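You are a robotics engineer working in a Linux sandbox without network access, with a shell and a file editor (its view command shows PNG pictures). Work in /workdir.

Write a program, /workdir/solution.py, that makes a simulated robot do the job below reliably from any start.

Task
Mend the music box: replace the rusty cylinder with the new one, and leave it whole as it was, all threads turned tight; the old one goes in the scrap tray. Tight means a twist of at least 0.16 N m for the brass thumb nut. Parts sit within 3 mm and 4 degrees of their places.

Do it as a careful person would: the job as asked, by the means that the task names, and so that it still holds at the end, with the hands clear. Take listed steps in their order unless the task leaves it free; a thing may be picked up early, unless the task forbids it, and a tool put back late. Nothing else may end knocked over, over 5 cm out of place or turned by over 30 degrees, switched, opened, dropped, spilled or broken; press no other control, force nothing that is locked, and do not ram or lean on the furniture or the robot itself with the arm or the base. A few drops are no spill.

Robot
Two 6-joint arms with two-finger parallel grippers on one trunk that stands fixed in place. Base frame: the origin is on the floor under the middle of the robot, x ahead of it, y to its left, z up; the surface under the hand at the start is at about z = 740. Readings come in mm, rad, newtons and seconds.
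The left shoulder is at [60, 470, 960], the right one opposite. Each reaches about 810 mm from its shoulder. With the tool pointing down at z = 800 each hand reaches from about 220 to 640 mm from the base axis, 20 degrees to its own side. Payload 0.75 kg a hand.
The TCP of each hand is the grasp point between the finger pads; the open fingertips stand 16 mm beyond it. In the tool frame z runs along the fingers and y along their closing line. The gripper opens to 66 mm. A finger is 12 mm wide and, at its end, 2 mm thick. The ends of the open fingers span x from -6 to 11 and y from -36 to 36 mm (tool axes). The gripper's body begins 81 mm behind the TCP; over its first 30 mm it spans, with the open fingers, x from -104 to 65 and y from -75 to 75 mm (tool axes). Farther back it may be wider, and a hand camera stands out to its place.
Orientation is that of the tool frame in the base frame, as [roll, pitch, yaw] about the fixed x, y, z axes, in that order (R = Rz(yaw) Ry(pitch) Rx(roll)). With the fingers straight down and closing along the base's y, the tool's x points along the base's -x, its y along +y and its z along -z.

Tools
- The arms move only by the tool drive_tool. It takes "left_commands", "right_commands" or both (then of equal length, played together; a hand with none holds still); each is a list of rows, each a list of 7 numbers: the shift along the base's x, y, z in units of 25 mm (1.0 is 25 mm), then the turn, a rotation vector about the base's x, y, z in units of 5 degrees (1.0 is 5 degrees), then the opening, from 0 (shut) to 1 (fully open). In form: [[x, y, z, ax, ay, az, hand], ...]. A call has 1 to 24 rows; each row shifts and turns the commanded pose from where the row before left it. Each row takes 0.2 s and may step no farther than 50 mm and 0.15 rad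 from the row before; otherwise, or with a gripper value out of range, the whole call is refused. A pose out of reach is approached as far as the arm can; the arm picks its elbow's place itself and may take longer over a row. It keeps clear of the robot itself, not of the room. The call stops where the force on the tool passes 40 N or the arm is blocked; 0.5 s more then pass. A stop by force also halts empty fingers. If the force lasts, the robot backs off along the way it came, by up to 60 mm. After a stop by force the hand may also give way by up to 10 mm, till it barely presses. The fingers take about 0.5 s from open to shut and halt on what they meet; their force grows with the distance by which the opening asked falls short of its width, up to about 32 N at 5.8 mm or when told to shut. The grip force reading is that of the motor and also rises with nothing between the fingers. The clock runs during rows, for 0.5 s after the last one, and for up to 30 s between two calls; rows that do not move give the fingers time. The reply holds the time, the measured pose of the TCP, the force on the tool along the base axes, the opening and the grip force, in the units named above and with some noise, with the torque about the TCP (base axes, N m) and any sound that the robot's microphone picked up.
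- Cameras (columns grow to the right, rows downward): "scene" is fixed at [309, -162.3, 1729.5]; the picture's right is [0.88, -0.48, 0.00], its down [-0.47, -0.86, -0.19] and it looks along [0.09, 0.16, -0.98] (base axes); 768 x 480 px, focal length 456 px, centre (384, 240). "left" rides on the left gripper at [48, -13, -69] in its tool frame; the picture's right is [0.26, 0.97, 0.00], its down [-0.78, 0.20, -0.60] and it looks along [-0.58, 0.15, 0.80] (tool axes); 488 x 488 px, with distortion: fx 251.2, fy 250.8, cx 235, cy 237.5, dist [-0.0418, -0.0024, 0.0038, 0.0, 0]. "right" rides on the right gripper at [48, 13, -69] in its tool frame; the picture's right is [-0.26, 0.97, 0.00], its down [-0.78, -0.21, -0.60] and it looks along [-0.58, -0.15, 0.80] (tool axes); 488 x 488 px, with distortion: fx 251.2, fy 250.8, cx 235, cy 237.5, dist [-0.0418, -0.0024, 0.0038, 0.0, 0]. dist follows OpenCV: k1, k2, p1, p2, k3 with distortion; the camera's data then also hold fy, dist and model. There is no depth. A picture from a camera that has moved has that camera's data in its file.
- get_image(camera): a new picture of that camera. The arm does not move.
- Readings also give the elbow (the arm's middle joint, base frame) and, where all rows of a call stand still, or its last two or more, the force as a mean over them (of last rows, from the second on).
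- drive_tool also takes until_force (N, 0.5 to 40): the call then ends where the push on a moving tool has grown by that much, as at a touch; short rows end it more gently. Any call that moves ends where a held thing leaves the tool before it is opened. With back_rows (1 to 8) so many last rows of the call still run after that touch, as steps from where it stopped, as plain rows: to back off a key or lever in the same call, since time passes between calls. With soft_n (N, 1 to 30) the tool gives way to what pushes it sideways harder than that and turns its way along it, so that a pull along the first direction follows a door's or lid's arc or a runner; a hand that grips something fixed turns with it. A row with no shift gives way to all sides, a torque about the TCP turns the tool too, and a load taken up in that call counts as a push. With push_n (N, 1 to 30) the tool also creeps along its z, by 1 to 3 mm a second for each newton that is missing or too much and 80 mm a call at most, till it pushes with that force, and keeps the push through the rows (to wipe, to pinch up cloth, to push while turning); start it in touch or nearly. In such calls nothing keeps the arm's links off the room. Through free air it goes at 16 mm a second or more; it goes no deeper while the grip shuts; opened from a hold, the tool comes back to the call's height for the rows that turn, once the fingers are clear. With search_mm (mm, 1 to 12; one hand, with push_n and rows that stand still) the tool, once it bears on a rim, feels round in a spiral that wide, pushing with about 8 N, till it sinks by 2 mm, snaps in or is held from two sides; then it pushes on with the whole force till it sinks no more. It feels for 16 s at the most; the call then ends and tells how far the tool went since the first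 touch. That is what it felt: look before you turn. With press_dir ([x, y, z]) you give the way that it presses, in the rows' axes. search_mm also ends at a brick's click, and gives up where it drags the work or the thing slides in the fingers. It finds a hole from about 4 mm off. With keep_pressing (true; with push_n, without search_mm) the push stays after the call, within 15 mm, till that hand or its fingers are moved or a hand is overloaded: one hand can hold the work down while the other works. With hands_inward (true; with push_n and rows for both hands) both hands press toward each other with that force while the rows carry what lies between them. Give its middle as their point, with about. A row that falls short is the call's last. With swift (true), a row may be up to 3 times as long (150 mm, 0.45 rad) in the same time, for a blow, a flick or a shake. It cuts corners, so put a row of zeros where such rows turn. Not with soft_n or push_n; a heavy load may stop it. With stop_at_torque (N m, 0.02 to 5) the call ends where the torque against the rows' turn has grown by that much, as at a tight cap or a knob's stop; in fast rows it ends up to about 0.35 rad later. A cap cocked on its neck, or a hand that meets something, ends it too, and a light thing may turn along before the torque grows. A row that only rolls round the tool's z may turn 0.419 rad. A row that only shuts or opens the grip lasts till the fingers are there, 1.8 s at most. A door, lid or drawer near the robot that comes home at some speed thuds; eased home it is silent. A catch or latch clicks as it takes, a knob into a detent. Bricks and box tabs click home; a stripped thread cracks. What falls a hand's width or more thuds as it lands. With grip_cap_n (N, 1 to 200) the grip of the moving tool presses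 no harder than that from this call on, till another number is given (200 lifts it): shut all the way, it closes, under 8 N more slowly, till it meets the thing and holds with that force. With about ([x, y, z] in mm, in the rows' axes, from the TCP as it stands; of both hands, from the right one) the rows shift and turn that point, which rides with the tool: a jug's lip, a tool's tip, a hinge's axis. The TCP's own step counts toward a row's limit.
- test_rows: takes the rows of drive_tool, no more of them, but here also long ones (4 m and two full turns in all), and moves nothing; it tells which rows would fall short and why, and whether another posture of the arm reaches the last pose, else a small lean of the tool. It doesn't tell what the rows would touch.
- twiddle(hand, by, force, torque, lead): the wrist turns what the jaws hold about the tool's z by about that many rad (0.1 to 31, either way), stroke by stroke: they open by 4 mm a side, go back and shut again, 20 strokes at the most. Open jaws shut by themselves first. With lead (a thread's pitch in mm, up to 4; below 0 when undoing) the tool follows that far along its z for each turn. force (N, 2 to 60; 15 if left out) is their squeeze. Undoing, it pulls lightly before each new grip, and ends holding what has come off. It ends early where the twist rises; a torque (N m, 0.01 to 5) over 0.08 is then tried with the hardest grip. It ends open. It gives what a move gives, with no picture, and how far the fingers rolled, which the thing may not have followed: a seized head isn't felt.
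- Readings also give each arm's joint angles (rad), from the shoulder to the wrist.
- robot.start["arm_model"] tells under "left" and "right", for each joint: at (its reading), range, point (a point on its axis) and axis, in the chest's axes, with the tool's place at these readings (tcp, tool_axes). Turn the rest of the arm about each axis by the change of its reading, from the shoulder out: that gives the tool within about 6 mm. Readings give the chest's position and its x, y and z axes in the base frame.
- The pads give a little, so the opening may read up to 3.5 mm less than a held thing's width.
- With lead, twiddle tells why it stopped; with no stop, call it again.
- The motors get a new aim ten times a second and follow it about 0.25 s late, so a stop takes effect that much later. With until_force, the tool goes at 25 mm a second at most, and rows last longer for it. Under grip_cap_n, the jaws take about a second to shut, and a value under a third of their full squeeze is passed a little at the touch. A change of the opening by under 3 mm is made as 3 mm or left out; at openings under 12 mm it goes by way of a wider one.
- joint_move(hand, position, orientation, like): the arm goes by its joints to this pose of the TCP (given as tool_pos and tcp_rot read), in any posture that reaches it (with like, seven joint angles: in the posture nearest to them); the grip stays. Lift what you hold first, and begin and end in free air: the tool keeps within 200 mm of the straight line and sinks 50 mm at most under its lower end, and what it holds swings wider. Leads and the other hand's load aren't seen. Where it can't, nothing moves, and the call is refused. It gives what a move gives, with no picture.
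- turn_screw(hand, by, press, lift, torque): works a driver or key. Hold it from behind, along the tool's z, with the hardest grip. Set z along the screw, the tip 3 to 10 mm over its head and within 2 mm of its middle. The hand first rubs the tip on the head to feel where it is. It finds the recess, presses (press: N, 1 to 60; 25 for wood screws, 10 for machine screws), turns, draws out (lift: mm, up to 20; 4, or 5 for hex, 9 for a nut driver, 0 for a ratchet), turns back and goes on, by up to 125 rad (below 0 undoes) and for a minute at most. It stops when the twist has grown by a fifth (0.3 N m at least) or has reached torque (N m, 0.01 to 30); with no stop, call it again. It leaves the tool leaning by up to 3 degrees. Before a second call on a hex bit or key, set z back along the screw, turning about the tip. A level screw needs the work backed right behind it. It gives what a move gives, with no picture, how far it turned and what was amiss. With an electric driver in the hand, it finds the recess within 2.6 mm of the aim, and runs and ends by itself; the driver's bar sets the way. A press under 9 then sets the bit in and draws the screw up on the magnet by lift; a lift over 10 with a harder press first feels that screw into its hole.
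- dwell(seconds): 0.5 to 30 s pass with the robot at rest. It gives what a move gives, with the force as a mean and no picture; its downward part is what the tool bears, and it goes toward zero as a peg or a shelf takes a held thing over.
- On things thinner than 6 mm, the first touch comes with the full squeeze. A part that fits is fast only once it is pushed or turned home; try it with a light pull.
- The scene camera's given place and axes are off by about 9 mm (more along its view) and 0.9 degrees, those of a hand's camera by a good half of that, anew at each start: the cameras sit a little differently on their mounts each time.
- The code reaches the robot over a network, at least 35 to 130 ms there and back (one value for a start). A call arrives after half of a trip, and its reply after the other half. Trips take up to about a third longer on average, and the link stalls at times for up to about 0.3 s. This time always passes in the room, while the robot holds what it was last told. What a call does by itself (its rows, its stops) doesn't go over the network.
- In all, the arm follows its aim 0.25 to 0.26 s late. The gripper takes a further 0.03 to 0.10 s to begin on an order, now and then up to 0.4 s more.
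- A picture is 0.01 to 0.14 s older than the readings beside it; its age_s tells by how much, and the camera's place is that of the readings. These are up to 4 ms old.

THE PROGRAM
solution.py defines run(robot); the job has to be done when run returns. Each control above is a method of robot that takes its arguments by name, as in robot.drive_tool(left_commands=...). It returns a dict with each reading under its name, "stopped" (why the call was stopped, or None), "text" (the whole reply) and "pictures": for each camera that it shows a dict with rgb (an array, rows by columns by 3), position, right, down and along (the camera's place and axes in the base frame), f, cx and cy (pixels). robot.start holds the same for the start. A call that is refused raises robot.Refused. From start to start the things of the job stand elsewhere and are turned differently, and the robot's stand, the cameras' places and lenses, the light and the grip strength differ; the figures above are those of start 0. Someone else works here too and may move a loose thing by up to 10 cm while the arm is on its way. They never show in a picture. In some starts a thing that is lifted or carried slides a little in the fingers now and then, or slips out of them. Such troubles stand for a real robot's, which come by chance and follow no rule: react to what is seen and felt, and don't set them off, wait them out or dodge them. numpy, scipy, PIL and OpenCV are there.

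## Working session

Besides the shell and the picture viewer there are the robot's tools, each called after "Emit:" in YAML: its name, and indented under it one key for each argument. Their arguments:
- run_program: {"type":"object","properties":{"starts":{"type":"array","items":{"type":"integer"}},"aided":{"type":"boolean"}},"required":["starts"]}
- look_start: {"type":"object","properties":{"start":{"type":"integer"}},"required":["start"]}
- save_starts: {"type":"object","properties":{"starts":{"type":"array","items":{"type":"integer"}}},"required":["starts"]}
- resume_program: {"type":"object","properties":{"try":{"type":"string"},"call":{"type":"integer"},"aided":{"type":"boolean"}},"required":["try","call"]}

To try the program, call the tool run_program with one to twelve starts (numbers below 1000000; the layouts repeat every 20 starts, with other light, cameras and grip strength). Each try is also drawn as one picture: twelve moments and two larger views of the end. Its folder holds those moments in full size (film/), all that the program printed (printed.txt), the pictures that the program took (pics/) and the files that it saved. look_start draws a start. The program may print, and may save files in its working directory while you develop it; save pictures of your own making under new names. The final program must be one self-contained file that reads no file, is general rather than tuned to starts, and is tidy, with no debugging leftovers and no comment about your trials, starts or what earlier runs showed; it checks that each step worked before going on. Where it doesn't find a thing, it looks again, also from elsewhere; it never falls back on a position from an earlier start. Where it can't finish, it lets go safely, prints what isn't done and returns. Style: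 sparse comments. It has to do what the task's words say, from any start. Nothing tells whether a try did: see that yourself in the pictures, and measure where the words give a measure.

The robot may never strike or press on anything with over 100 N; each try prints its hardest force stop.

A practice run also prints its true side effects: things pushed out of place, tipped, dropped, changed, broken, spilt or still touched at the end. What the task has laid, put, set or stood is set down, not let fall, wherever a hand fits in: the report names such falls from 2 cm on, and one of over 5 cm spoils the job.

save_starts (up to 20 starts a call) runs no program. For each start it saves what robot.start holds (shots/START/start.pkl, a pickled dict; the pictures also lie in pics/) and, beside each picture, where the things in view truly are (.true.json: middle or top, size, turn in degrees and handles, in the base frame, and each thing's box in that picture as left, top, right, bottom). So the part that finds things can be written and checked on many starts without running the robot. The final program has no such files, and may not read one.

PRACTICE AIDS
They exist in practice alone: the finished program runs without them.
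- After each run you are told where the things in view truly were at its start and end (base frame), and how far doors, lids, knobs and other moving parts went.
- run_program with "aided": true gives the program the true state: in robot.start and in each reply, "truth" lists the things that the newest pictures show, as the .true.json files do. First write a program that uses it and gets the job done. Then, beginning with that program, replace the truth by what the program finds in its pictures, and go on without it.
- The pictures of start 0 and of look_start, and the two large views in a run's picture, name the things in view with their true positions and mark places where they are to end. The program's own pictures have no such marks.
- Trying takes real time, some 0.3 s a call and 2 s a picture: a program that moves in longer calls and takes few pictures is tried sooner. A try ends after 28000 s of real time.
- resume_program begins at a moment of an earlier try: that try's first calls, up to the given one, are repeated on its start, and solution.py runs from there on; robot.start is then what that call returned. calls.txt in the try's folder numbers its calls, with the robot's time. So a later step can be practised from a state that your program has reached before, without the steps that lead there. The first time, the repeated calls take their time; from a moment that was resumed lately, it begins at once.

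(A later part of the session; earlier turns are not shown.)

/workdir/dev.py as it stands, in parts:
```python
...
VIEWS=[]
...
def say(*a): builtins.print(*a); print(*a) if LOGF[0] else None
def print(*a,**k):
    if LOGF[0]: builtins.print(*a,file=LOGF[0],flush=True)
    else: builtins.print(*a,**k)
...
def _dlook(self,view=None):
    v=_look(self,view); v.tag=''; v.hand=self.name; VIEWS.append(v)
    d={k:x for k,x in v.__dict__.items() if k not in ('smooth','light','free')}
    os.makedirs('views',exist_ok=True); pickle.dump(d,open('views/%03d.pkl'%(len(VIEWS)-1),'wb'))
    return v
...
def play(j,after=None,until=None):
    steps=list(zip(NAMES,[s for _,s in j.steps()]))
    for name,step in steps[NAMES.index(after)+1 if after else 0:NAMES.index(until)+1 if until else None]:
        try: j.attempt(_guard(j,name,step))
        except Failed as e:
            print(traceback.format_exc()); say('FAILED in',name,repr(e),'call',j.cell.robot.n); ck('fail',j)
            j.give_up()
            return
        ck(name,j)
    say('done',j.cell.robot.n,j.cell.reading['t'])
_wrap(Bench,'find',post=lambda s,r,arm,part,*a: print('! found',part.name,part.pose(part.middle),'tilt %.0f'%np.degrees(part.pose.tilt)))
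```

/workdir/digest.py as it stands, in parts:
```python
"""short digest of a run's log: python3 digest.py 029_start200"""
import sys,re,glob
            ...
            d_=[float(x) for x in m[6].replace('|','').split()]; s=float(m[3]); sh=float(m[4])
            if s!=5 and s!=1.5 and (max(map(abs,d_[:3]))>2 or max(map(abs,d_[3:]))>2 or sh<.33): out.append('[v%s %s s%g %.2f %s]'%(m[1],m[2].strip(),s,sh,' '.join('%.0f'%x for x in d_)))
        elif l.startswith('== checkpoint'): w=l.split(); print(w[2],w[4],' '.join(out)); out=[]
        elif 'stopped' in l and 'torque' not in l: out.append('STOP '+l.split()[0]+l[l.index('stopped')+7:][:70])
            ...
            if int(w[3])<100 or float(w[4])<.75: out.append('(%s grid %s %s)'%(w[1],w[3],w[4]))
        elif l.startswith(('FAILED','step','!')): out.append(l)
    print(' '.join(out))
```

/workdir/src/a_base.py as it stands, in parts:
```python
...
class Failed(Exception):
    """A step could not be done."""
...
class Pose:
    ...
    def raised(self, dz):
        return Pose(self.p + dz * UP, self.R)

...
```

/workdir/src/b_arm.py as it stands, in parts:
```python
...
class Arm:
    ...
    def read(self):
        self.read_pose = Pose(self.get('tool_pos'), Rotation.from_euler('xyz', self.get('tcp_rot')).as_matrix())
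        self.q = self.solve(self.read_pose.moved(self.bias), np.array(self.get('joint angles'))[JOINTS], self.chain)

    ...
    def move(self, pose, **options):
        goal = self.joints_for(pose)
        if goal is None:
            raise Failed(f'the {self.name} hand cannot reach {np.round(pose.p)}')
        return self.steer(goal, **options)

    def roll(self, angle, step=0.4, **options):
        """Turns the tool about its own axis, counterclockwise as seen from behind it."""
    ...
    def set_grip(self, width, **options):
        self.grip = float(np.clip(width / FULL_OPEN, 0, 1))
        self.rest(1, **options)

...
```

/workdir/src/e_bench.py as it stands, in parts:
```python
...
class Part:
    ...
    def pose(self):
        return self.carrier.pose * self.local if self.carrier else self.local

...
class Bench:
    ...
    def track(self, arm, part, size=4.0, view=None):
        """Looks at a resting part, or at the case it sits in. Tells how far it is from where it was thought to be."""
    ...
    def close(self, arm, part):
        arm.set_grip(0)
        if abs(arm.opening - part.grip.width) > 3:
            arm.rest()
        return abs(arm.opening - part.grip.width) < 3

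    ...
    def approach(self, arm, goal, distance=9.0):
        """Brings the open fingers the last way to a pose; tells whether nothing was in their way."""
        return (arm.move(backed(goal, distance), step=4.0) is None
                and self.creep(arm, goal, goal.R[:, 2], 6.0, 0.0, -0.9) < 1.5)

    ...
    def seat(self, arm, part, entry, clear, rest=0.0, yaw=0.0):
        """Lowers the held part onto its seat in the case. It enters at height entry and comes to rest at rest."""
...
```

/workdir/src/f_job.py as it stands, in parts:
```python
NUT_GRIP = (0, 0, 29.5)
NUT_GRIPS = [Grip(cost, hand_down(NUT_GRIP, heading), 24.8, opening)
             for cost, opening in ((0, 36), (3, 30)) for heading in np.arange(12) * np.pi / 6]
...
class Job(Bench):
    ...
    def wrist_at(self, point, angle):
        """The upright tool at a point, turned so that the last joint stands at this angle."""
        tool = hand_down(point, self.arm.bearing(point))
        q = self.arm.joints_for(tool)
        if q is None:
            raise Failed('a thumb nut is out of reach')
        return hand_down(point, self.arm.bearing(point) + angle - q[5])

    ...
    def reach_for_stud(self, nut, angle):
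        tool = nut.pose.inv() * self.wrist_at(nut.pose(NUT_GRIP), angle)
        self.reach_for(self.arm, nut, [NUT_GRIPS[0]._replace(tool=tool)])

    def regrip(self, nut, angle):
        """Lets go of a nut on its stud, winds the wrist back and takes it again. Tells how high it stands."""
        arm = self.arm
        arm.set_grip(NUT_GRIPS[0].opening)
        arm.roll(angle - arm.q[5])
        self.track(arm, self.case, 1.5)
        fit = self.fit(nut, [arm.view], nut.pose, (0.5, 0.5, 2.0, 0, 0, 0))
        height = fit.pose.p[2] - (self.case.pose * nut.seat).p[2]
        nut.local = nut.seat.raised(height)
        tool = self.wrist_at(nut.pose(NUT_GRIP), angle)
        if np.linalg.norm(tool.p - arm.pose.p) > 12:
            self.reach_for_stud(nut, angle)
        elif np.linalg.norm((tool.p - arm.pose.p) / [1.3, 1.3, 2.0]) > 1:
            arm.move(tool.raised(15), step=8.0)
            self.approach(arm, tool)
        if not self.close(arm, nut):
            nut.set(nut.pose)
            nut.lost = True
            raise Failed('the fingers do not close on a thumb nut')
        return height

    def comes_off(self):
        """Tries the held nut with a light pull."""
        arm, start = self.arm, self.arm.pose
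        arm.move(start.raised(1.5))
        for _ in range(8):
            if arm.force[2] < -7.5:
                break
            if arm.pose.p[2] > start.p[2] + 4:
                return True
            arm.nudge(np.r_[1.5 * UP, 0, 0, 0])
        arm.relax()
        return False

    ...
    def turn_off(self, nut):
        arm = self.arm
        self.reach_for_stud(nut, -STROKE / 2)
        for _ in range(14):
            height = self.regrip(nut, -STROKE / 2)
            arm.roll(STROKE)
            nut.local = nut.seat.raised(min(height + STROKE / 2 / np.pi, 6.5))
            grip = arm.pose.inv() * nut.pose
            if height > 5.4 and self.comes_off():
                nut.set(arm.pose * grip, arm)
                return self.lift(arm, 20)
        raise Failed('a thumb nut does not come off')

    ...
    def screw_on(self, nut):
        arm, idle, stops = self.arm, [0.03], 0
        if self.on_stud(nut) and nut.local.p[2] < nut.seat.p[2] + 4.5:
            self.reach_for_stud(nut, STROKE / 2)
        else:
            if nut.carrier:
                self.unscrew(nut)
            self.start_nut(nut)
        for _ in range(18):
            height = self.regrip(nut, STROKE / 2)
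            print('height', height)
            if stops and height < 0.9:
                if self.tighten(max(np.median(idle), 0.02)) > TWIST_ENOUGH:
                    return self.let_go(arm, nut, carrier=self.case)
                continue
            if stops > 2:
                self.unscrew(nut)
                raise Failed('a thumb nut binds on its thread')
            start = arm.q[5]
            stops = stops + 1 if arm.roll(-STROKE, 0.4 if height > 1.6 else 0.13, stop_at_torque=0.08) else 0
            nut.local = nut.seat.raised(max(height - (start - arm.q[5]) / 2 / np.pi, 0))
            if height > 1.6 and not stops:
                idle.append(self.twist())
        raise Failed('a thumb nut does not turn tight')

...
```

```bash
cd /workdir && for s in 211 212 213 214 215 216 217 218; do echo $s $(stat -c %y runs/036_start$s/views/000.pkl | cut -c12-19) $(stat -c %y runs/036_start$s/log.txt | cut -c12-19); done; ls -la --time-style=full-iso runs/036_start216 | head -30; dmesg 2>/dev/null | tail -8; tail -3 runs/036_start217/log.txt;  tail -3 runs/036_start218/log.txt; ps aux --sort=-rss | head -5 | cut -c1-200
```

```text
211 06:52:53 07:25:45
212 06:52:39 07:21:22
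213 06:52:41 07:21:56
214 06:52:55 07:25:07
215 06:52:55 07:25:43
216 06:52:41 07:03:12
217 06:52:55 07:08:25
218 06:52:41 07:08:31
total 134844
drwxr-xr-x  5 agent agent     4096 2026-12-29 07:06:00.960149668 +0000 .
drwxr-xr-x 69 agent agent     4096 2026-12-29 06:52:42.579369832 +0000 ..
-rw-r--r--  1 agent agent    11261 1970-01-01 00:00:00.000000000 +0000 calls.txt
-rw-r--r--  1 agent agent 19485225 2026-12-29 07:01:51.226188004 +0000 ck_bridge.pkl
-rw-r--r--  1 agent agent 19485451 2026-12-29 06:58:55.423385558 +0000 ck_nut0.pkl
-rw-r--r--  1 agent agent 19485239 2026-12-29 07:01:15.531391468 +0000 ck_nut1.pkl
-rw-r--r--  1 agent agent 19484756 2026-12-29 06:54:13.531373669 +0000 ck_open.pkl
-rw-r--r--  1 agent agent 19485712 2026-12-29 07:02:49.455395429 +0000 ck_scrap.pkl
-rw-r--r--  1 agent agent 19484853 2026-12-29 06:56:10.819378616 +0000 ck_slid.pkl
-rw-r--r--  1 agent agent 19484438 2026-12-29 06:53:22.759371527 +0000 ck_survey.pkl
drwxr-xr-x  2 agent agent     4096 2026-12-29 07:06:00.915403505 +0000 film
-rw-r--r--  1 agent agent  1539207 1970-01-01 00:00:00.000000000 +0000 film.png
-rw-r--r--  1 agent agent    70866 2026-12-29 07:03:12.691396409 +0000 log.txt
drwxr-xr-x  2 agent agent    12288 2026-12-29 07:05:31.107402248 +0000 pics
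-rw-r--r--  1 agent agent        0 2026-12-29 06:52:28.276919402 +0000 printed.txt
-rw-r--r--  1 agent agent      116 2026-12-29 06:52:28.010879031 +0000 solution.py
drwxr-xr-x  2 agent agent     4096 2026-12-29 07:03:12.683396409 +0000 views
  c610 t806 l n24 p  -29.0  248.9  874.9 tilt 12.3 q5 -0.18 op 66.0 F   2.9  -2.8  -1.3 Tz  0.00 
  c611 t810 l n16 p  -77.3  319.9  876.7 tilt 0.4 q5 -1.58 op 66.0 F   3.3  -1.6  -0.2 Tz  0.03 
  c612 t816 l n2 p  -73.9  320.1  833.5 tilt 0.4 q5 -1.59 op 66.0 F   1.1   0.6   1.0 Tz  0.02 
  c659 t838 l n1 p   74.0  351.9  855.9 tilt 0.3 q5 -2.64 op 24.4 F  -0.7   1.3  -2.6 Tz -0.01 
  c660 t840 l n1 p   74.1  351.9  856.1 tilt 0.3 q5 -2.64 op 36.3 F  -0.9  -0.8  -0.5 Tz  0.01 
  c661 t847 l n14 p   74.8  351.2  857.0 tilt 0.2 q5  2.64 op 36.3 F  -1.6  -0.3  -1.8 Tz -0.01 
USER       PID %CPU %MEM    VSZ   RSS TTY      STAT START   TIME COMMAND
root         1  0.4  0.3  66124 13980 ?        S<Ll 00:36   1:57 /process_api --firecracker-init --addr 0.0.0.0:2024 --max-ws-buffer-size 32768 --block-local-connections --log-vsock-port 5002 --contro
agent     5211  0.0  0.1   7112  4224 ?        R    07:27   0:00 ps aux --sort=-rss
agent      434  0.0  0.0   6004  3508 ?        Ss   00:37   0:00 bash /dev/fd/3
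```

```bash
cd /workdir && awk '/checkpoint on0/{f=1} /checkpoint on1/{f=0} f' runs/036_start214/log.txt | sed -n '60,330p' | grep -v '^  look' | cut -c1-130 | head -230
```

```text
  c784 t1052 l n1 p   73.9   14.2  857.9 tilt 0.8 q5 -2.65 op 24.4 F   2.6  -3.6  -8.2 Tz  0.02 
  c785 t1053 l n1 p   73.9   14.3  857.8 tilt 0.8 q5 -2.65 op 24.4 F   5.7  -4.4   1.5 Tz  0.00 
  c786 t1054 l n1 p   72.0   13.0  858.1 tilt 0.7 q5 -2.65 op 36.3 F   1.6  -1.5  -0.7 Tz  0.00 
  c787 t1058 l n14 p   71.4   15.4  855.6 tilt 0.4 q5  2.65 op 36.3 F   0.5  -1.8  -1.6 Tz -0.01 
   fit v102 case     s1.5 share 0.49 n 319 d  -0.1   0.1   0.0 |   0.0   0.0  -0.1
   fit v102 thumb nu s0.5 share 0.54 n 181 d   0.0  -0.4   0.0 |   0.0   0.0   0.0
  c789 t1060 l n5 p   75.1   11.9  878.1 tilt 0.8 q5  2.65 op 36.3 F   4.1  -3.5  -0.2 Tz  0.00 
  c790 t1062 l n5 p   71.9   17.3  866.0 tilt 0.3 q5  2.65 op 36.3 F   0.4   2.1   1.2 Tz -0.03 
 > creep l [ 72.6  15.  858.2]    
  c791 t1063 l n1 p   71.6   17.6  863.4 tilt 0.5 q5  2.65 op 36.3 F  -1.4   1.1   1.0 Tz -0.01 
  c792 t1064 l n1 p   71.3   17.4  859.8 tilt 0.8 q5  2.66 op 36.3 F  -4.1   3.7   0.8 Tz -0.02 
  c793 t1065 l n1 p   71.7   16.6  858.9 tilt 0.6 q5  2.65 op 36.3 F  -3.1   2.5   0.8 Tz -0.04 
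 < creep left 0.7
  c794 t1066 l n1 p   72.1   16.2  858.9 tilt 0.4 q5  2.66 op 24.6 F  -1.1   2.0   3.2 Tz -0.02 
height 5.719432680755062
  c795 t1069 l n14 p   71.4   15.2  857.9 tilt 1.6 q5 -2.64 op 24.4 F  -1.7   1.2   5.5 Tz  0.07 
  c796 t1070 l n1 p   71.4   15.2  857.9 tilt 1.6 q5 -2.64 op 24.4 F  -1.4   0.7   4.4 Tz  0.02 
  c797 t1071 l n1 p   71.4   15.2  857.9 tilt 1.6 q5 -2.64 op 24.4 F  -1.6   0.9   5.2 Tz  0.07 
  c798 t1073 l n1 p   71.5   15.4  858.0 tilt 1.6 q5 -2.65 op 36.3 F   1.4   0.2   0.4 Tz  0.00 
  c799 t1077 l n14 p   72.0   17.3  850.7 tilt 1.2 q5  2.64 op 36.3 F  -2.7   1.7  -0.7 Tz -0.04 
   fit v103 case     s1.5 share 0.49 n 311 d   0.0   0.0   0.0 |   0.0   0.0  -0.1
   fit v103 thumb nu s0.5 share 0.55 n 182 d   0.1  -0.3  -0.1 |   0.0   0.0   0.0
  c801 t1079 l n5 p   71.5   12.1  879.6 tilt 0.2 q5  2.65 op 36.3 F   0.0   0.4  -2.6 Tz  0.00 
  c802 t1081 l n6 p   72.5   17.8  866.4 tilt 0.1 q5  2.64 op 36.3 F   0.7   0.6   1.3 Tz -0.01 
 > creep l [ 72.6  15.  857.2]    
  c803 t1082 l n1 p   72.2   17.8  862.9 tilt 0.2 q5  2.65 op 36.3 F  -1.2   1.9   0.7 Tz  0.01 
  c804 t1083 l n1 p   72.8   17.6  859.5 tilt 0.5 q5  2.65 op 36.3 F  -2.8   3.2  -0.2 Tz  0.00 
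  c805 t1084 l n1 p   73.1   16.4  859.1 tilt 0.3 q5  2.65 op 36.3 F  -4.4   3.8   0.7 Tz  0.01 
  c806 t1085 l n1 p   72.8   14.5  857.4 tilt 0.3 q5  2.65 op 36.3 F  -3.1   3.8   0.3 Tz -0.02 
 < creep left 0.2
  c807 t1086 l n1 p   72.7   13.7  857.3 tilt 0.1 q5  2.65 op 24.4 F  -2.8   1.2   3.9 Tz  0.01 
height 4.735790728581037
  c808 t1090 l n14 p   73.3   14.3  856.3 tilt 1.1 q5 -2.64 op 24.4 F  -2.7   2.9   0.3 Tz  0.03 
  c809 t1091 l n1 p   73.3   14.3  856.3 tilt 1.1 q5 -2.64 op 24.4 F  -4.1   5.1   0.7 Tz  0.07 
  c810 t1092 l n1 p   73.4   14.3  856.3 tilt 1.1 q5 -2.64 op 24.4 F  -4.1   5.3  -0.3 Tz  0.01 
  c811 t1093 l n1 p   73.1   14.0  856.3 tilt 1.1 q5 -2.64 op 36.3 F   0.7  -0.4   0.4 Tz -0.01 
  c812 t1097 l n14 p   70.8   15.0  848.6 tilt 0.8 q5  2.63 op 36.3 F   1.2   0.1  -0.7 Tz  0.02 
   fit v104 case     s1.5 share 0.48 n 311 d   0.1   0.1   0.0 |   0.0   0.0  -0.1
   fit v104 thumb nu s0.5 share 0.56 n 182 d   0.1  -0.6   0.2 |   0.0   0.0   0.0
  c814 t1099 l n5 p   75.7   13.2  880.4 tilt 0.9 q5  2.66 op 36.3 F   1.9  -2.3  -1.0 Tz -0.03 
  c815 t1101 l n6 p   71.3   16.0  866.4 tilt 0.3 q5  2.65 op 36.3 F   0.1  -0.8   1.0 Tz  0.01 
 > creep l [ 72.6  15.  856.6]    
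  c816 t1102 l n1 p   70.7   16.7  862.0 tilt 0.3 q5  2.65 op 36.3 F  -1.4   3.7  -0.6 Tz  0.00 
  c817 t1103 l n1 p   70.8   16.4  857.9 tilt 0.6 q5  2.65 op 36.3 F  -3.6   3.4  -0.2 Tz  0.02 
  c818 t1104 l n1 p   72.2   14.3  856.7 tilt 0.4 q5  2.65 op 36.3 F  -3.1   3.1   0.7 Tz  0.00 
 < creep left 0.2
  c819 t1105 l n1 p   72.3   14.1  856.7 tilt 0.4 q5  2.64 op 24.4 F  -4.2   3.5   0.7 Tz -0.03 
height 4.072412867191588
  c820 t1109 l n14 p   72.6   14.6  856.0 tilt 1.5 q5 -2.65 op 24.4 F  -1.3   1.6  -0.4 Tz  0.04 
  c821 t1110 l n1 p   72.6   14.5  856.0 tilt 1.5 q5 -2.65 op 24.4 F  -2.6   2.2   0.7 Tz  0.02 
  c822 t1111 l n1 p   72.6   14.5  856.0 tilt 1.5 q5 -2.65 op 24.4 F  -2.0   2.9   0.0 Tz  0.03 
  c823 t1112 l n1 p   73.1   14.1  854.9 tilt 1.2 q5 -2.66 op 36.3 F   2.2  -2.7   0.7 Tz  0.03 
  c824 t1116 l n14 p   73.1   14.5  851.8 tilt 0.9 q5  2.64 op 36.3 F   1.9  -2.8  -0.2 Tz  0.00 
   fit v105 case     s1.5 share 0.49 n 314 d   0.1   0.0   0.0 |   0.0   0.0  -0.0
   fit v105 thumb nu s0.5 share 0.59 n 182 d   0.1  -0.4  -0.1 |   0.0   0.0   0.0
  c826 t1119 l n5 p   70.1   14.3  871.7 tilt 0.5 q5  2.66 op 36.3 F   3.7  -4.3  -0.6 Tz  0.01 
  c827 t1120 l n2 p   75.4   15.3  869.4 tilt 0.5 q5  2.65 op 36.3 F   0.4   0.3   0.9 Tz -0.02 
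 > creep l [ 72.6  15.  855.6]    
  c828 t1121 l n1 p   74.1   16.4  863.5 tilt 0.3 q5  2.65 op 36.3 F   1.8  -1.1   0.9 Tz  0.02 
  c829 t1122 l n1 p   74.2   16.2  861.6 tilt 0.5 q5  2.65 op 36.3 F   1.3  -1.6   0.8 Tz -0.02 
  c830 t1123 l n1 p   72.4   15.7  858.9 tilt 0.4 q5  2.65 op 36.3 F   1.2  -2.0   1.3 Tz -0.03 
  c831 t1124 l n1 p   72.5   15.5  858.7 tilt 0.6 q5  2.65 op 36.3 F  -0.3  -0.8   1.4 Tz -0.02 
  c832 t1125 l n1 p   72.7   15.2  858.5 tilt 0.6 q5  2.65 op 36.3 F   0.0   0.7   1.6 Tz  0.01 
  c833 t1126 l n1 p   72.6   14.9  857.7 tilt 0.6 q5  2.65 op 36.3 F   0.0   0.7   1.6 Tz -0.01 
  c834 t1127 l n1 p   72.5   15.1  856.3 tilt 0.6 q5  2.65 op 36.3 F   0.9  -0.9   1.1 Tz  0.01 
 < creep left 0.7
  c835 t1128 l n1 p   72.3   15.1  856.1 tilt 0.6 q5  2.65 op 24.6 F  -1.3   2.0   3.1 Tz -0.04 
height 3.1306075664207356
  c836 t1132 l n14 p   72.4   14.6  854.6 tilt 0.8 q5 -2.64 op 24.4 F   0.6  -0.8   4.8 Tz  0.05 
  c837 t1133 l n1 p   72.5   14.6  854.5 tilt 0.8 q5 -2.65 op 24.4 F   1.7  -0.7   3.9 Tz  0.03 
  c838 t1134 l n1 p   72.5   14.6  854.5 tilt 0.8 q5 -2.65 op 24.4 F   0.9   0.1   4.3 Tz  0.04 
  c839 t1136 l n1 p   72.1   14.2  854.6 tilt 1.0 q5 -2.64 op 36.3 F  -0.5   0.1   0.2 Tz  0.00 
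  c840 t1140 l n14 p   91.6   44.6  845.1 tilt 2.0 q5  2.59 op 36.1 F  -2.7  15.5   3.7 Tz -0.39 
   fit v106 case     s1.5 share 0.41 n 324 d  -0.3  -0.3   0.0 |   0.0   0.0   0.0
   fit v106 thumb nu s0.5 share 0.48 n 177 d   0.2  -0.3  -0.1 |   0.0   0.0   0.0
 > reach_for l thumb nut 
 > travel l [ 72.4  14.8 914.7]
  c842 t1142 l n5 p   71.3   14.2  922.2 tilt 0.4 q5  2.64 op 65.9 F   0.3  -0.3  -1.8 Tz  0.01 
  c843 t1143 l n1 p   74.5   17.4  916.7 tilt 0.6 q5  2.65 op 65.9 F   0.5  -0.5   1.5 Tz  0.00 
   fit v107 case     s4.0 share 0.15 n 525 d   0.0  -3.1   0.0 |   0.0   0.0  -0.1
   fit v107 case     s14.0 share 0.20 n 543 d  -5.7  -6.3   0.0 |   0.0   0.0   0.1
 > find l case   
   fit v107 case     s5.0 share 0.51 n 503 d   0.4  -2.2   0.0 |   0.0   0.0  -1.0
   fit v107 case     s5.0 share 0.26 n 600 d   0.5  -0.1   0.0 |   0.0   0.0  -1.0
   fit v107 case     s5.0 share 0.50 n 478 d  -3.6   9.9   0.0 |   0.0   0.0  -1.0
   fit v107 case     s5.0 share 0.22 n 581 d  -2.2   5.6   0.0 |   0.0   0.0  -1.1
   fit v107 case     s5.0 share 0.20 n 487 d  -5.7   5.2   0.0 |   0.0   0.0   0.4
   fit v107 case     s5.0 share 0.19 n 507 d   0.2  -1.4   0.0 |   0.0   0.0  -1.3
   fit v107 case     s5.0 share 0.26 n 604 d   0.5  -2.1   0.0 |   0.0   0.0  -1.0
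   fit v107 case     s5.0 share 0.52 n 493 d   0.4  -0.2   0.0 |   0.0   0.0  -1.0
 > travel l [ 36.8  61.3 921.2]
  c845 t1150 l n24 p   37.7   62.3  920.3 tilt 12.9 q5 -0.01 op 65.9 F   3.8  -3.9   0.0 Tz -0.01 
   fit v108 case     s5.0 share 0.59 n 449 d   0.0  -2.0   0.0 |   0.0   0.0  -1.0
   fit v108 case     s5.0 share 0.36 n 462 d  -0.4  -2.1   0.0 |   0.0   0.0  -1.0
   fit v108 case     s5.0 share 0.37 n 436 d  -0.8  -0.2   0.0 |   0.0   0.0   1.1
   fit v108 case     s5.0 share 0.56 n 463 d  -2.0  10.0   0.0 |   0.0   0.0  -1.0
   fit v108 case     s5.0 share 0.30 n 435 d   0.1  -6.0   0.0 |   0.0   0.0  -1.0
   fit v108 case     s5.0 share 0.28 n 445 d  -0.2  -2.1   0.0 |   0.0   0.0  -0.9
   fit v108 case     s5.0 share 0.30 n 436 d   0.4  -3.4   0.0 |   0.0   0.0  -1.0
   fit v108 case     s5.0 share 0.27 n 438 d  -1.2   2.3   0.0 |   0.0   0.0  -0.8
 > travel l [-27.9  71.1 916.6]
  c847 t1154 l n12 p  -27.5   69.1  920.2 tilt 16.9 q5  1.43 op 65.9 F   3.0  -3.3   0.2 Tz  0.03 
   fit v109 case     s5.0 share 0.55 n 948 d  -0.0  -2.0   0.0 |   0.0   0.0  -1.0
   fit v109 case     s5.0 share 0.28 n 868 d  -0.0  -0.5   0.0 |   0.0   0.0   1.2
   fit v109 case     s5.0 share 0.29 n 951 d  -0.9  -0.5   0.0 |   0.0   0.0   1.1
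   fit v109 case     s5.0 share 0.31 n 957 d  -0.5  -2.3   0.0 |   0.0   0.0  -1.0
   fit v109 case     s5.0 share 0.53 n 994 d  -2.0  10.0   0.0 |   0.0   0.0  -1.0
   fit v109 case     s5.0 share 0.24 n 859 d  -1.5   3.3   0.0 |   0.0   0.0   1.1
   fit v109 case     s5.0 share 0.28 n 841 d  -0.0  -2.4   0.0 |   0.0   0.0  -1.0
   fit v109 case     s5.0 share 0.55 n 964 d  -0.0   0.0   0.0 |   0.0   0.0   1.2
 > travel l [ 39.1 106.9 916.6]
  c849 t1161 l n24 p   33.7  103.6  918.6 tilt 12.8 q5 -1.13 op 65.9 F  -1.4   0.1   0.8 Tz -0.03 
  c850 t1163 l n4 p   40.4  106.3  918.5 tilt 15.9 q5 -1.42 op 65.9 F  -1.5   0.5   0.8 Tz -0.01 
   fit v110 case     s5.0 share 0.55 n 1356 d  -0.1  -0.0   0.0 |   0.0   0.0   1.2
   fit v110 case     s5.0 share 0.26 n 1367 d  -0.1  -0.3   0.0 |   0.0   0.0   1.3
   fit v110 case     s5.0 share 0.32 n 1347 d   0.5  -5.4   0.0 |   0.0   0.0   1.2
   fit v110 case     s5.0 share 0.29 n 1387 d  -0.5  -2.4   0.0 |   0.0   0.0  -0.9
   fit v110 case     s5.0 share 0.30 n 1344 d   0.8  -1.7   0.0 |   0.0   0.0  -0.9
   fit v110 case     s5.0 share 0.30 n 1309 d  -1.7   2.5   0.0 |   0.0   0.0   1.3
   fit v110 case     s5.0 share 0.26 n 1367 d  -0.1  -0.3   0.0 |   0.0   0.0   1.3
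   fit v110 case     s5.0 share 0.55 n 1356 d  -0.1  -0.0   0.0 |   0.0   0.0   1.2
   fit v110 case     s6.0 share 0.55 n 1401 d   0.2  -0.1   0.3 |  -0.1  -0.2  -0.0
   fit v110 case     s3.0 share 0.55 n 1394 d  -0.0  -0.0  -0.0 |  -0.0   0.0  -0.0
! examine case 0.55 0.48 [ 14.63  71.96 788.  ] tilt 0
! found case [ 14.63  71.96 788.  ] tilt 0
 > travel l [ 43.4  -5.8 914.7]
  c852 t1171 l n24 p   43.3   31.3  916.0 tilt 5.2 q5  1.22 op 65.9 F  -2.9   3.6  -0.3 Tz  0.00 
  c853 t1174 l n13 p   42.4   -5.7  914.4 tilt 0.5 q5  2.53 op 65.9 F  -3.0   5.5  -0.9 Tz  0.01 
   fit v111 case     s4.0 share 0.58 n 514 d  -0.1   0.1   0.0 |   0.0   0.0  -0.0
  c855 t1176 l n5 p   44.2   -4.8  879.6 tilt 0.4 q5  2.54 op 35.9 F   0.4  -0.7   2.2 Tz -0.03 
   fit v112 case     s2.0 share 0.53 n 341 d   0.2   0.0   0.0 |   0.0   0.0  -0.1
  c857 t1178 l n5 p   42.7   -5.4  867.4 tilt 0.2 q5  2.53 op 35.9 F  -0.4   1.3   1.1 Tz  0.04 
 > creep l [ 43.3  -5.7 854.7]    
  c858 t1179 l n1 p   43.0   -5.9  865.5 tilt 0.2 q5  2.53 op 35.9 F   1.0  -0.3   0.8 Tz -0.01 
  c859 t1180 l n1 p   43.4   -6.1  863.7 tilt 0.2 q5  2.53 op 35.9 F   0.3  -0.9   1.2 Tz -0.02 
  c860 t1181 l n1 p   43.4   -6.2  860.7 tilt 0.2 q5  2.53 op 35.9 F   0.8  -0.7   1.1 Tz  0.00 
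  c861 t1182 l n1 p   43.2   -5.8  859.0 tilt 0.2 q5  2.53 op 35.9 F   0.6  -1.0   0.9 Tz  0.00 
  c862 t1183 l n1 p   43.3   -6.2  858.0 tilt 0.1 q5  2.53 op 35.9 F   0.7  -0.9   1.6 Tz -0.02 
  c863 t1184 l n1 p   42.9   -5.8  856.2 tilt 0.1 q5  2.53 op 35.9 F   1.1  -0.8   1.1 Tz -0.01 
  c864 t1185 l n1 p   42.7   -5.2  854.5 tilt 0.2 q5  2.53 op 35.9 F  -0.3   0.7   1.5 Tz  0.02 
 < creep left -0.2
  c865 t1186 l n1 p   43.1   -5.5  853.5 tilt 0.2 q5  2.53 op 24.4 F   1.8  -0.4   7.1 Tz -0.01 
height 2.207319295814159
  c866 t1190 l n14 p   42.8   -5.6  852.5 tilt 0.6 q5 -2.76 op 24.4 F  -0.5   0.5   1.2 Tz  0.03 
  c867 t1191 l n1 p   42.8   -5.6  852.5 tilt 0.6 q5 -2.76 op 24.4 F  -1.2   1.7   2.4 Tz  0.08 
  c868 t1192 l n1 p   42.8   -5.6  852.4 tilt 0.6 q5 -2.76 op 24.4 F  -1.4   1.4   2.5 Tz  0.04 
  c869 t1193 l n1 p   42.6   -5.2  852.1 tilt 0.8 q5 -2.77 op 36.3 F  -2.2   3.4  -0.2 Tz  0.02 
  c870 t1196 l n14 p   65.4   24.0  843.7 tilt 2.7 q5  2.59 op 35.9 F  -1.7  15.1   2.4 Tz -0.51 
   fit v113 case     s1.5 share 0.39 n 318 d  -1.9   0.2   0.0 |   0.0   0.0  -0.6
   fit v113 case     s14.0 share 0.39 n 318 d  -1.9   0.2   0.0 |   0.0   0.0  -0.6
   fit v113 thumb nu s0.5 share 0.48 n 181 d   0.1  -0.3   0.1 |   0.0   0.0   0.0
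 > reach_for l thumb nut 
 > travel l [ 40.6  -5.8 914. ]
  c872 t1199 l n5 p   42.5   -5.4  922.1 tilt 0.3 q5  2.65 op 65.9 F   0.3  -1.2  -1.2 Tz -0.02 
  c873 t1200 l n1 p   41.2   -4.3  912.1 tilt 0.2 q5  2.65 op 65.9 F   4.9  -5.6   0.0 Tz -0.03 
   fit v114 case     s4.0 share 0.21 n 546 d  -3.8  -5.1   0.0 |   0.0   0.0   0.3
   fit v114 case     s14.0 share 0.45 n 557 d -11.4 -10.0   0.0 |   0.0   0.0  -7.0
 > travel l [ 19.5 -18.6 914. ]
  c875 t1201 l n1 p   18.3  -20.8  914.6 tilt 0.1 q5  2.58 op 65.9 F   3.6  -5.7   0.0 Tz  0.00 
   fit v115 case     s4.0 share 0.58 n 504 d  -0.0   0.1   0.0 |   0.0   0.0   0.1
  c877 t1204 l n5 p   23.3  -15.2  884.0 tilt 0.3 q5  2.57 op 35.9 F   0.0  -1.0   0.9 Tz  0.00 
   fit v116 case     s2.0 share 0.49 n 395 d  -0.0   0.0   0.0 |   0.0   0.0   0.0
  c879 t1206 l n7 p   18.1  -18.8  865.1 tilt 0.2 q5  2.58 op 35.9 F  -1.4   2.2  -0.2 Tz  0.00 
 > creep l [ 19.5 -18.5 854. ]    
  c880 t1207 l n1 p   18.0  -19.0  863.2 tilt 0.4 q5  2.58 op 35.9 F   0.2   0.8   0.6 Tz -0.03 
  c881 t1208 l n1 p   18.7  -20.0  862.1 tilt 0.2 q5  2.58 op 35.9 F  -0.2  -0.6   1.6 Tz  0.00 
  c882 t1209 l n1 p   18.4  -19.9  860.1 tilt 0.2 q5  2.58 op 35.9 F   1.0  -0.2   1.5 Tz -0.01 
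  c883 t1210 l n1 p   18.9  -18.5  858.0 tilt 0.2 q5  2.58 op 35.9 F  -0.5  -1.5   1.4 Tz  0.02 
  c884 t1211 l n1 p   19.0  -17.9  854.8 tilt 0.3 q5  2.57 op 35.9 F  -0.7   2.1   0.2 Tz -0.01 
 < creep left 0.8
  c885 t1212 l n1 p   19.3  -17.9  854.7 tilt 0.3 q5  2.57 op 24.8 F  -0.5   0.1   6.2 Tz -0.02 
height 1.4606452109882184
  c886 t1218 l n24 p   19.5  -19.6  853.8 tilt 1.8 q5 -0.54 op 24.6 F  -0.4   0.6   0.9 Tz  0.03 
  c887 t1222 l n17 p   18.8  -18.7  853.3 tilt 1.3 q5 -2.72 op 24.4 F  -1.1   1.9   3.3 Tz  0.03 
  c888 t1223 l n1 p   19.6  -17.9  853.3 tilt 1.3 q5 -2.73 op 36.3 F  -0.5  -0.2   0.5 Tz -0.02 
  c889 t1227 l n14 p   39.4    6.6  844.9 tilt 2.7 q5  2.57 op 36.8 F  -2.7  16.6   3.6 Tz -0.63 
   fit v117 case     s1.5 share 0.24 n 311 d  -2.6  -0.1   0.0 |   0.0   0.0  -0.6
   fit v117 case     s14.0 share 0.41 n 315 d  -5.8  -0.8   0.0 |   0.0   0.0  -2.7
   fit v117 thumb nu s0.5 share 0.48 n 179 d  -0.0  -0.1  -0.3 |   0.0   0.0   0.0
 > reach_for l thumb nut 
 > travel l [  9.9 -20.1 912.8]
  c891 t1229 l n5 p   20.5  -21.0  922.7 tilt 0.5 q5  2.65 op 65.5 F  -0.1  -0.5  -2.2 Tz  0.01 
  c892 t1230 l n1 p   11.6  -17.2  910.9 tilt 0.4 q5  2.65 op 65.5 F   4.4  -5.9   0.6 Tz  0.03 
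   fit v118 case     s4.0 share 0.24 n 537 d  -3.7  -4.6   0.0 |   0.0   0.0  -0.3
   fit v118 case     s14.0 share 0.44 n 567 d  -8.6  -6.8   0.0 |   0.0   0.0  -4.7
 > travel l [ -5.5 -27.9 912.8]
  c894 t1231 l n1 p   -7.2  -28.2  912.6 tilt 0.3 q5  2.60 op 65.5 F   3.3  -5.4   0.7 Tz  0.02 
   fit v119 case     s4.0 share 0.55 n 548 d  -0.1   0.1   0.0 |   0.0   0.0   0.0
  c896 t1233 l n5 p   -3.6  -26.6  883.1 tilt 0.5 q5  2.60 op 35.7 F   0.1  -1.6   0.9 Tz  0.00 
   fit v120 case     s2.0 share 0.51 n 393 d  -0.1   0.0   0.0 |   0.0   0.0   0.1
  c898 t1236 l n7 p   -7.7  -26.5  863.2 tilt 0.6 q5  2.60 op 35.7 F  -1.8   2.3   0.9 Tz -0.01 
 > creep l [ -5.6 -27.8 852.8]    
  c899 t1237 l n1 p   -8.0  -26.5  860.1 tilt 0.8 q5  2.60 op 35.7 F  -2.7   3.1   0.2 Tz  0.00 
  c900 t1238 l n1 p   -7.5  -27.3  857.1 tilt 0.8 q5  2.60 op 35.7 F  -2.8   3.5   0.5 Tz -0.02 
  c901 t1239 l n1 p   -4.7  -30.3  856.8 tilt 0.5 q5  2.60 op 35.7 F   0.8  -2.0   1.3 Tz  0.01 
  c902 t1240 l n1 p   -4.4  -29.8  856.3 tilt 0.6 q5  2.60 op 35.7 F   0.0  -0.9   1.3 Tz  0.02 
  c903 t1241 l n1 p   -4.7  -27.0  853.8 tilt 0.3 q5  2.60 op 35.7 F   1.9  -1.9   0.6 Tz -0.02 
  c904 t1242 l n1 p   -5.0  -26.6  852.4 tilt 0.3 q5  2.60 op 35.7 F   1.5  -1.3   1.0 Tz  0.02 
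 < creep left -0.5
  c905 t1243 l n1 p   -5.8  -26.8  852.4 tilt 0.3 q5  2.60 op 25.0 F  -0.8   0.8   4.0 Tz  0.00 
height 0.3478379359734163
  c906 t1244 l n24 p   -5.8  -27.0  852.4 tilt 0.3 q5  2.57 op 24.8 F   1.3  -2.3   0.9 Tz -0.07 stopped in row 2 (left hand): the
  c907 t1245 l n1 p   -5.8  -27.1  852.4 tilt 0.3 q5  2.58 op 35.7 F   1.3  -2.1  -0.1 Tz  0.02 
  c908 t1246 l n1 p   -6.3  -26.1  852.6 tilt 0.6 q5  2.65 op 35.7 F  -0.8   2.4  -0.6 Tz  0.00 
   fit v121 case     s1.5 share 0.48 n 386 d  -0.1  -0.0   0.0 |   0.0   0.0   0.0
   fit v121 thumb nu s0.5 share 0.55 n 179 d   0.2  -0.5   0.7 |   0.0   0.0   0.0
  c910 t1248 l n5 p   -5.7  -27.9  864.3 tilt 0.3 q5  2.66 op 35.7 F   1.0  -1.5  -1.9 Tz  0.00 
  c911 t1249 l n1 p   -5.6  -26.0  861.3 tilt 0.1 q5  2.64 op 35.7 F   4.3  -5.8  -1.4 Tz  0.04 
 > creep l [ -5.6 -27.8 853.5]    
  c912 t1250 l n1 p   -4.9  -26.5  861.7 tilt 0.2 q5  2.64 op 35.7 F   1.5  -3.5   0.4 Tz  0.00 
  c913 t1251 l n1 p   -4.6  -26.9  861.9 tilt 0.3 q5  2.65 op 35.7 F   0.6  -1.8  -1.1 Tz  0.01 
  c914 t1252 l n1 p   -4.4  -27.6  861.7 tilt 0.6 q5  2.65 op 35.7 F  -0.6   0.3  -0.2 Tz -0.02 
  c915 t1253 l n1 p   -4.2  -29.3  861.4 tilt 0.9 q5  2.66 op 35.7 F   1.4  -1.9   1.1 Tz  0.00 
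  c916 t1254 l n1 p   -5.9  -29.3  859.6 tilt 0.9 q5  2.66 op 35.7 F  -0.1  -1.0   0.9 Tz -0.02 
  c917 t1255 l n1 p   -6.6  -28.2  859.6 tilt 0.5 q5  2.65 op 35.7 F   0.4  -1.0   0.4 Tz  0.02 
  c918 t1256 l n1 p   -6.4  -28.5  859.4 tilt 0.6 q5  2.65 op 35.7 F   0.6   1.2   1.8 Tz  0.03 
  c919 t1257 l n1 p   -5.5  -27.0  857.0 tilt 0.3 q5  2.64 op 35.7 F  -1.7   1.3   0.6 Tz  0.04 
  c920 t1258 l n1 p   -5.9  -26.7  854.8 tilt 0.1 q5  2.65 op 35.7 F  -1.4   2.4   0.6 Tz  0.01 
  c921 t1259 l n1 p   -6.0  -26.4  852.1 tilt 0.3 q5  2.65 op 35.7 F  -1.7   4.0   0.1 Tz  0.00 
 < creep left -1.4
  c922 t1260 l n1 p   -5.7  -26.6  852.1 tilt 0.4 q5  2.65 op 24.6 F  -3.5   4.8   0.5 Tz  0.01 
height 1.0228750864390577
  c923 t1261 l n24 p   -5.7  -26.9  852.1 tilt 0.3 q5  2.62 op 24.6 F   0.4  -2.3   1.4 Tz -0.22 stopped in row 2 (left hand): the
  c924 t1262 l n1 p   -5.5  -27.2  852.1 tilt 0.3 q5  2.64 op 36.3 F   0.8  -1.4   0.1 Tz -0.02 
  c925 t1263 l n1 p   -6.3  -26.1  852.7 tilt 0.6 q5  2.65 op 36.3 F  -1.7   2.5  -0.6 Tz -0.04 
   fit v122 case     s1.5 share 0.48 n 386 d   0.0   0.0   0.0 |   0.0   0.0   0.0
   fit v122 thumb nu s0.5 share 0.56 n 180 d   0.2  -0.5  -0.1 |   0.0   0.0   0.0
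  c927 t1265 l n5 p   -5.4  -27.6  864.0 tilt 0.3 q5  2.66 op 36.3 F   0.3  -0.2  -2.6 Tz  0.01 
  c928 t1266 l n1 p   -6.2  -26.4  861.0 tilt 0.2 q5  2.65 op 36.3 F   2.8  -5.6  -0.2 Tz  0.00 
 > creep l [ -5.6 -27.8 853.4]    
```

```bash
cd /workdir && cat > t20.py <<'E'
import re,glob,sys,numpy as np
for d in sorted(glob.glob('/workdir/runs/030*')+glob.glob('/workdir/runs/029*')+glob.glob('/workdir/runs/036*')):
    L=[l.split() for l in open(d+'/log.txt') if re.match(r'  c\d+ t',l)]
    out=[];re_=0
    for a,b,c in zip(L,L[1:],L[2:]):
        if 34<float(a[13])<38 and 34<float(b[13])<38 and abs(float(a[11])-float(b[11]))>4 and float(a[7])<865:
            out.append([float(b[i])-float(a[i]) for i in (5,6,7)]+[float(c[13])>30])
    if out:
        o=np.array(out); print(d[-12:],len(o),'dz min %.1f med %.1f'%(o[:,2].min(),np.median(o[:,2])),'dxy max %.1f'%np.hypot(o[:,0],o[:,1]).max(),'reapproach %.2f'%o[:,3].mean())
E
python3 t20.py
```

```text
029_start200 28 dz min -3.0 med -1.4 dxy max 3.4 reapproach 0.82
029_start201 21 dz min -2.5 med -1.0 dxy max 2.9 reapproach 0.90
029_start202 28 dz min -4.3 med -1.8 dxy max 3.6 reapproach 0.75
030_start203 28 dz min -2.9 med -1.2 dxy max 3.1 reapproach 0.96
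030_start204 28 dz min -3.9 med -1.2 dxy max 2.5 reapproach 0.89
030_start205 14 dz min -2.9 med -1.2 dxy max 3.0 reapproach 0.79
030_start206 21 dz min -3.3 med -1.3 dxy max 3.2 reapproach 1.00
030_start207 28 dz min -2.7 med -0.6 dxy max 4.8 reapproach 0.82
030_start208 28 dz min -4.0 med -0.6 dxy max 3.1 reapproach 0.75
030_start209 28 dz min -4.4 med -1.1 dxy max 3.1 reapproach 0.75
030_start210 28 dz min -7.0 med -2.0 dxy max 3.2 reapproach 0.96
036_start211 28 dz min -2.5 med -0.7 dxy max 2.8 reapproach 0.68
036_start212 28 dz min -4.4 med -1.6 dxy max 3.4 reapproach 0.93
036_start213 28 dz min -3.6 med -1.0 dxy max 2.9 reapproach 0.93
036_start214 28 dz min -9.5 med -2.1 dxy max 37.0 reapproach 0.93
036_start215 28 dz min -6.8 med -1.5 dxy max 3.9 reapproach 0.93
036_start216 14 dz min -3.9 med -1.6 dxy max 2.1 reapproach 0.86
036_start217 14 dz min -5.9 med -2.5 dxy max 3.3 reapproach 1.00
036_start218 14 dz min -2.7 med -1.6 dxy max 3.2 reapproach 0.93
```

```bash
cd /workdir && python3 - <<'E'
import re
s=open('src/f_job.py').read()
a=s.index('    def regrip(self'); b=s.index('    def comes_off')
s=s[:a]+'''    def regrip(self, nut, angle):
        """Lets go of a nut on its stud, winds the wrist back above it and takes it again. Tells how high it stands."""
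        arm = self.arm
        arm.set_grip(NUT_GRIPS[0].opening)
        arm.move(arm.pose.raised(19), step=8.0)
        if abs(angle - arm.q[5]) > 0.05:
            arm.roll(angle - arm.q[5])
        self.track(arm, self.case, 1.5)
        fit = self.fit(nut, [arm.view], nut.pose, (0.5, 0.5, 2.0, 0, 0, 0))
        print('measured %.1f %.1f' % (fit.pose.p[2] - (self.case.pose * nut.seat).p[2], nut.local.p[2] - nut.seat.p[2]))
        nut.local = nut.local.raised(0.5 * (fit.pose.p[2] - nut.pose.p[2]))
        tool = self.wrist_at(nut.pose(NUT_GRIP), angle)
        if np.linalg.norm((tool.p - arm.pose.p)[:2]) > 12 or not self.approach(arm, tool):
            arm.move(arm.pose.raised(19), step=8.0)
            self.reach_for_stud(nut, angle)
        if not self.close(arm, nut):
            nut.set(nut.pose)
            nut.lost = True
            raise Failed('the fingers do not close on a thumb nut')
        return nut.local.p[2] - nut.seat.p[2]

'''+s[b:]
s=s.replace("if height > 5.4 and self.comes_off():","if height > 4.9 and self.comes_off():")
s=s.replace("if stops and height < 0.9:","if stops and height < 1.3:")
open('src/f_job.py','w').write(s)
s=open('dev.py').read()
s=s.replace("v.hand=self.name; VIEWS.append(v)","v.hand=self.name; VIEWS.append(None)")
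s=s.replace("say('done',j.cell.robot.n,j.cell.reading['t'])","import time,resource; say('done',j.cell.robot.n,j.cell.reading['t'],'cpu %.0f'%time.process_time(),'MB',resource.getrusage(0).ru_maxrss//1000)")
open('dev.py','w').write(s)
s=open('digest.py').read()
s=s.replace("elif l.startswith(('FAILED','step','!')): out.append(l)","""elif l.startswith('! examine'): out.append('ex '+' '.join(l[10:l.index('[')].split()[-3:]))
        elif l.startswith('! found'): out.append('' if 'tilt 0' in l or l.endswith('tilt 1') else l)
        elif l.startswith('! installed'): out.append('off'+l.split()[-5]+'/'+l.split()[-3])
        elif l.startswith('! case'): out.append('case'+'/'.join(re.findall(r'0\\.\\d+',l)))
        elif l.startswith(('FAILED','step','!')): out.append(l)""")
s=s.replace("w=l.split(); print(w[2],w[4],' '.join(out)); out=[]","w=l.split(); print(w[2],w[4],' '.join(out),end=' | '); out=[]")
s=s.replace("max(map(abs,d_[:3]))>2 or max(map(abs,d_[3:]))>2 or sh<.33","max(map(abs,d_[:3]))>4 or max(map(abs,d_[3:]))>4 or sh<.27")
open('digest.py','w').write(s)
E
grep -n "VIEWS" dev.py | head -20; python3 digest.py 036_start215; timeout 100 python3 dry.py 3 2>&1 | tail -3
```

```text
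6:VIEWS=[]
16:    v=_look(self,view); v.tag=''; v.hand=self.name; VIEWS.append(None)
18:    os.makedirs('views',exist_ok=True); pickle.dump(d,open('views/%03d.pkl'%(len(VIEWS)-1),'wb'))
60:    pickle.dump((r.n,len(VIEWS),cell,state),open(f'ck_{name}.pkl','wb')); cell.robot=r; cell.reading=rd
63:    n,nv,cell,state=pickle.load(open('/workdir/runs/'+path,'rb')); cell.robot=Counter(robot,n); VIEWS.extend([None]*nv)
78:    print('   fit v%d %-8s s%.1f share %.2f n %3d d %5.1f %5.1f %5.1f | %5.1f %5.1f %5.1f'%(len(VIEWS)-1,part.name[:8],spread[0],r.share,r.count,*d))
88:_wrap(Arm,'look',post=lambda s,v,*a,**k: print('  look v%d grid %d %.2f'%(len(VIEWS)-1,*v.stat[:2]),deg(v.stat[2])))
92:    pickle.dump((r.n,len(VIEWS),job),open(f'ck_{name}.pkl','wb'))
97:    n,nv,job=pickle.load(open(glob.glob('/workdir/runs/'+path)[0],'rb')); job.cell.robot=Counter(robot,n); VIEWS.extend([None]*nv)
===== 036_start215
survey 40 FIND ex tray 0.66 0.66  FIND ex cylinder 0.50 0.44  FIND ex cover 0.63 0.56  case0.15/0.33 | open 71 R | slid 109 R | nut0 214 R | nut1 340 R | bridge 372 R | scrap 443 R [v60 rusty cy s4 0.14 0 -4 0 0 -0 -1] [v60 rusty cy s14 0.29 9 15 0 -0 -0 -2] FIND ex cylinder 0.55 0.50  R | new 524 R R off0.6/0.57 | bridge2 563 R off0.6/0.57 | on0 712 R h5.4 h4.6 h3.8 h2.8 h2.2 h1.1 h0.4 h0.2 tw0.17 0.21 0.27 g33.5 | on1 888 R h5.4 h4.8 h3.9 h3.1 h2.1 h1.6 left-2.0 h0.4 h0.3 tw0.13 0.22 0.25 g32.6 | back 929 R | cover 965 R (v125 grid 319 0.66) (v126 grid 202 0.64) off0.7/0.72 | end 966  | 
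3 ok shift [-24.  48.] 18s
```

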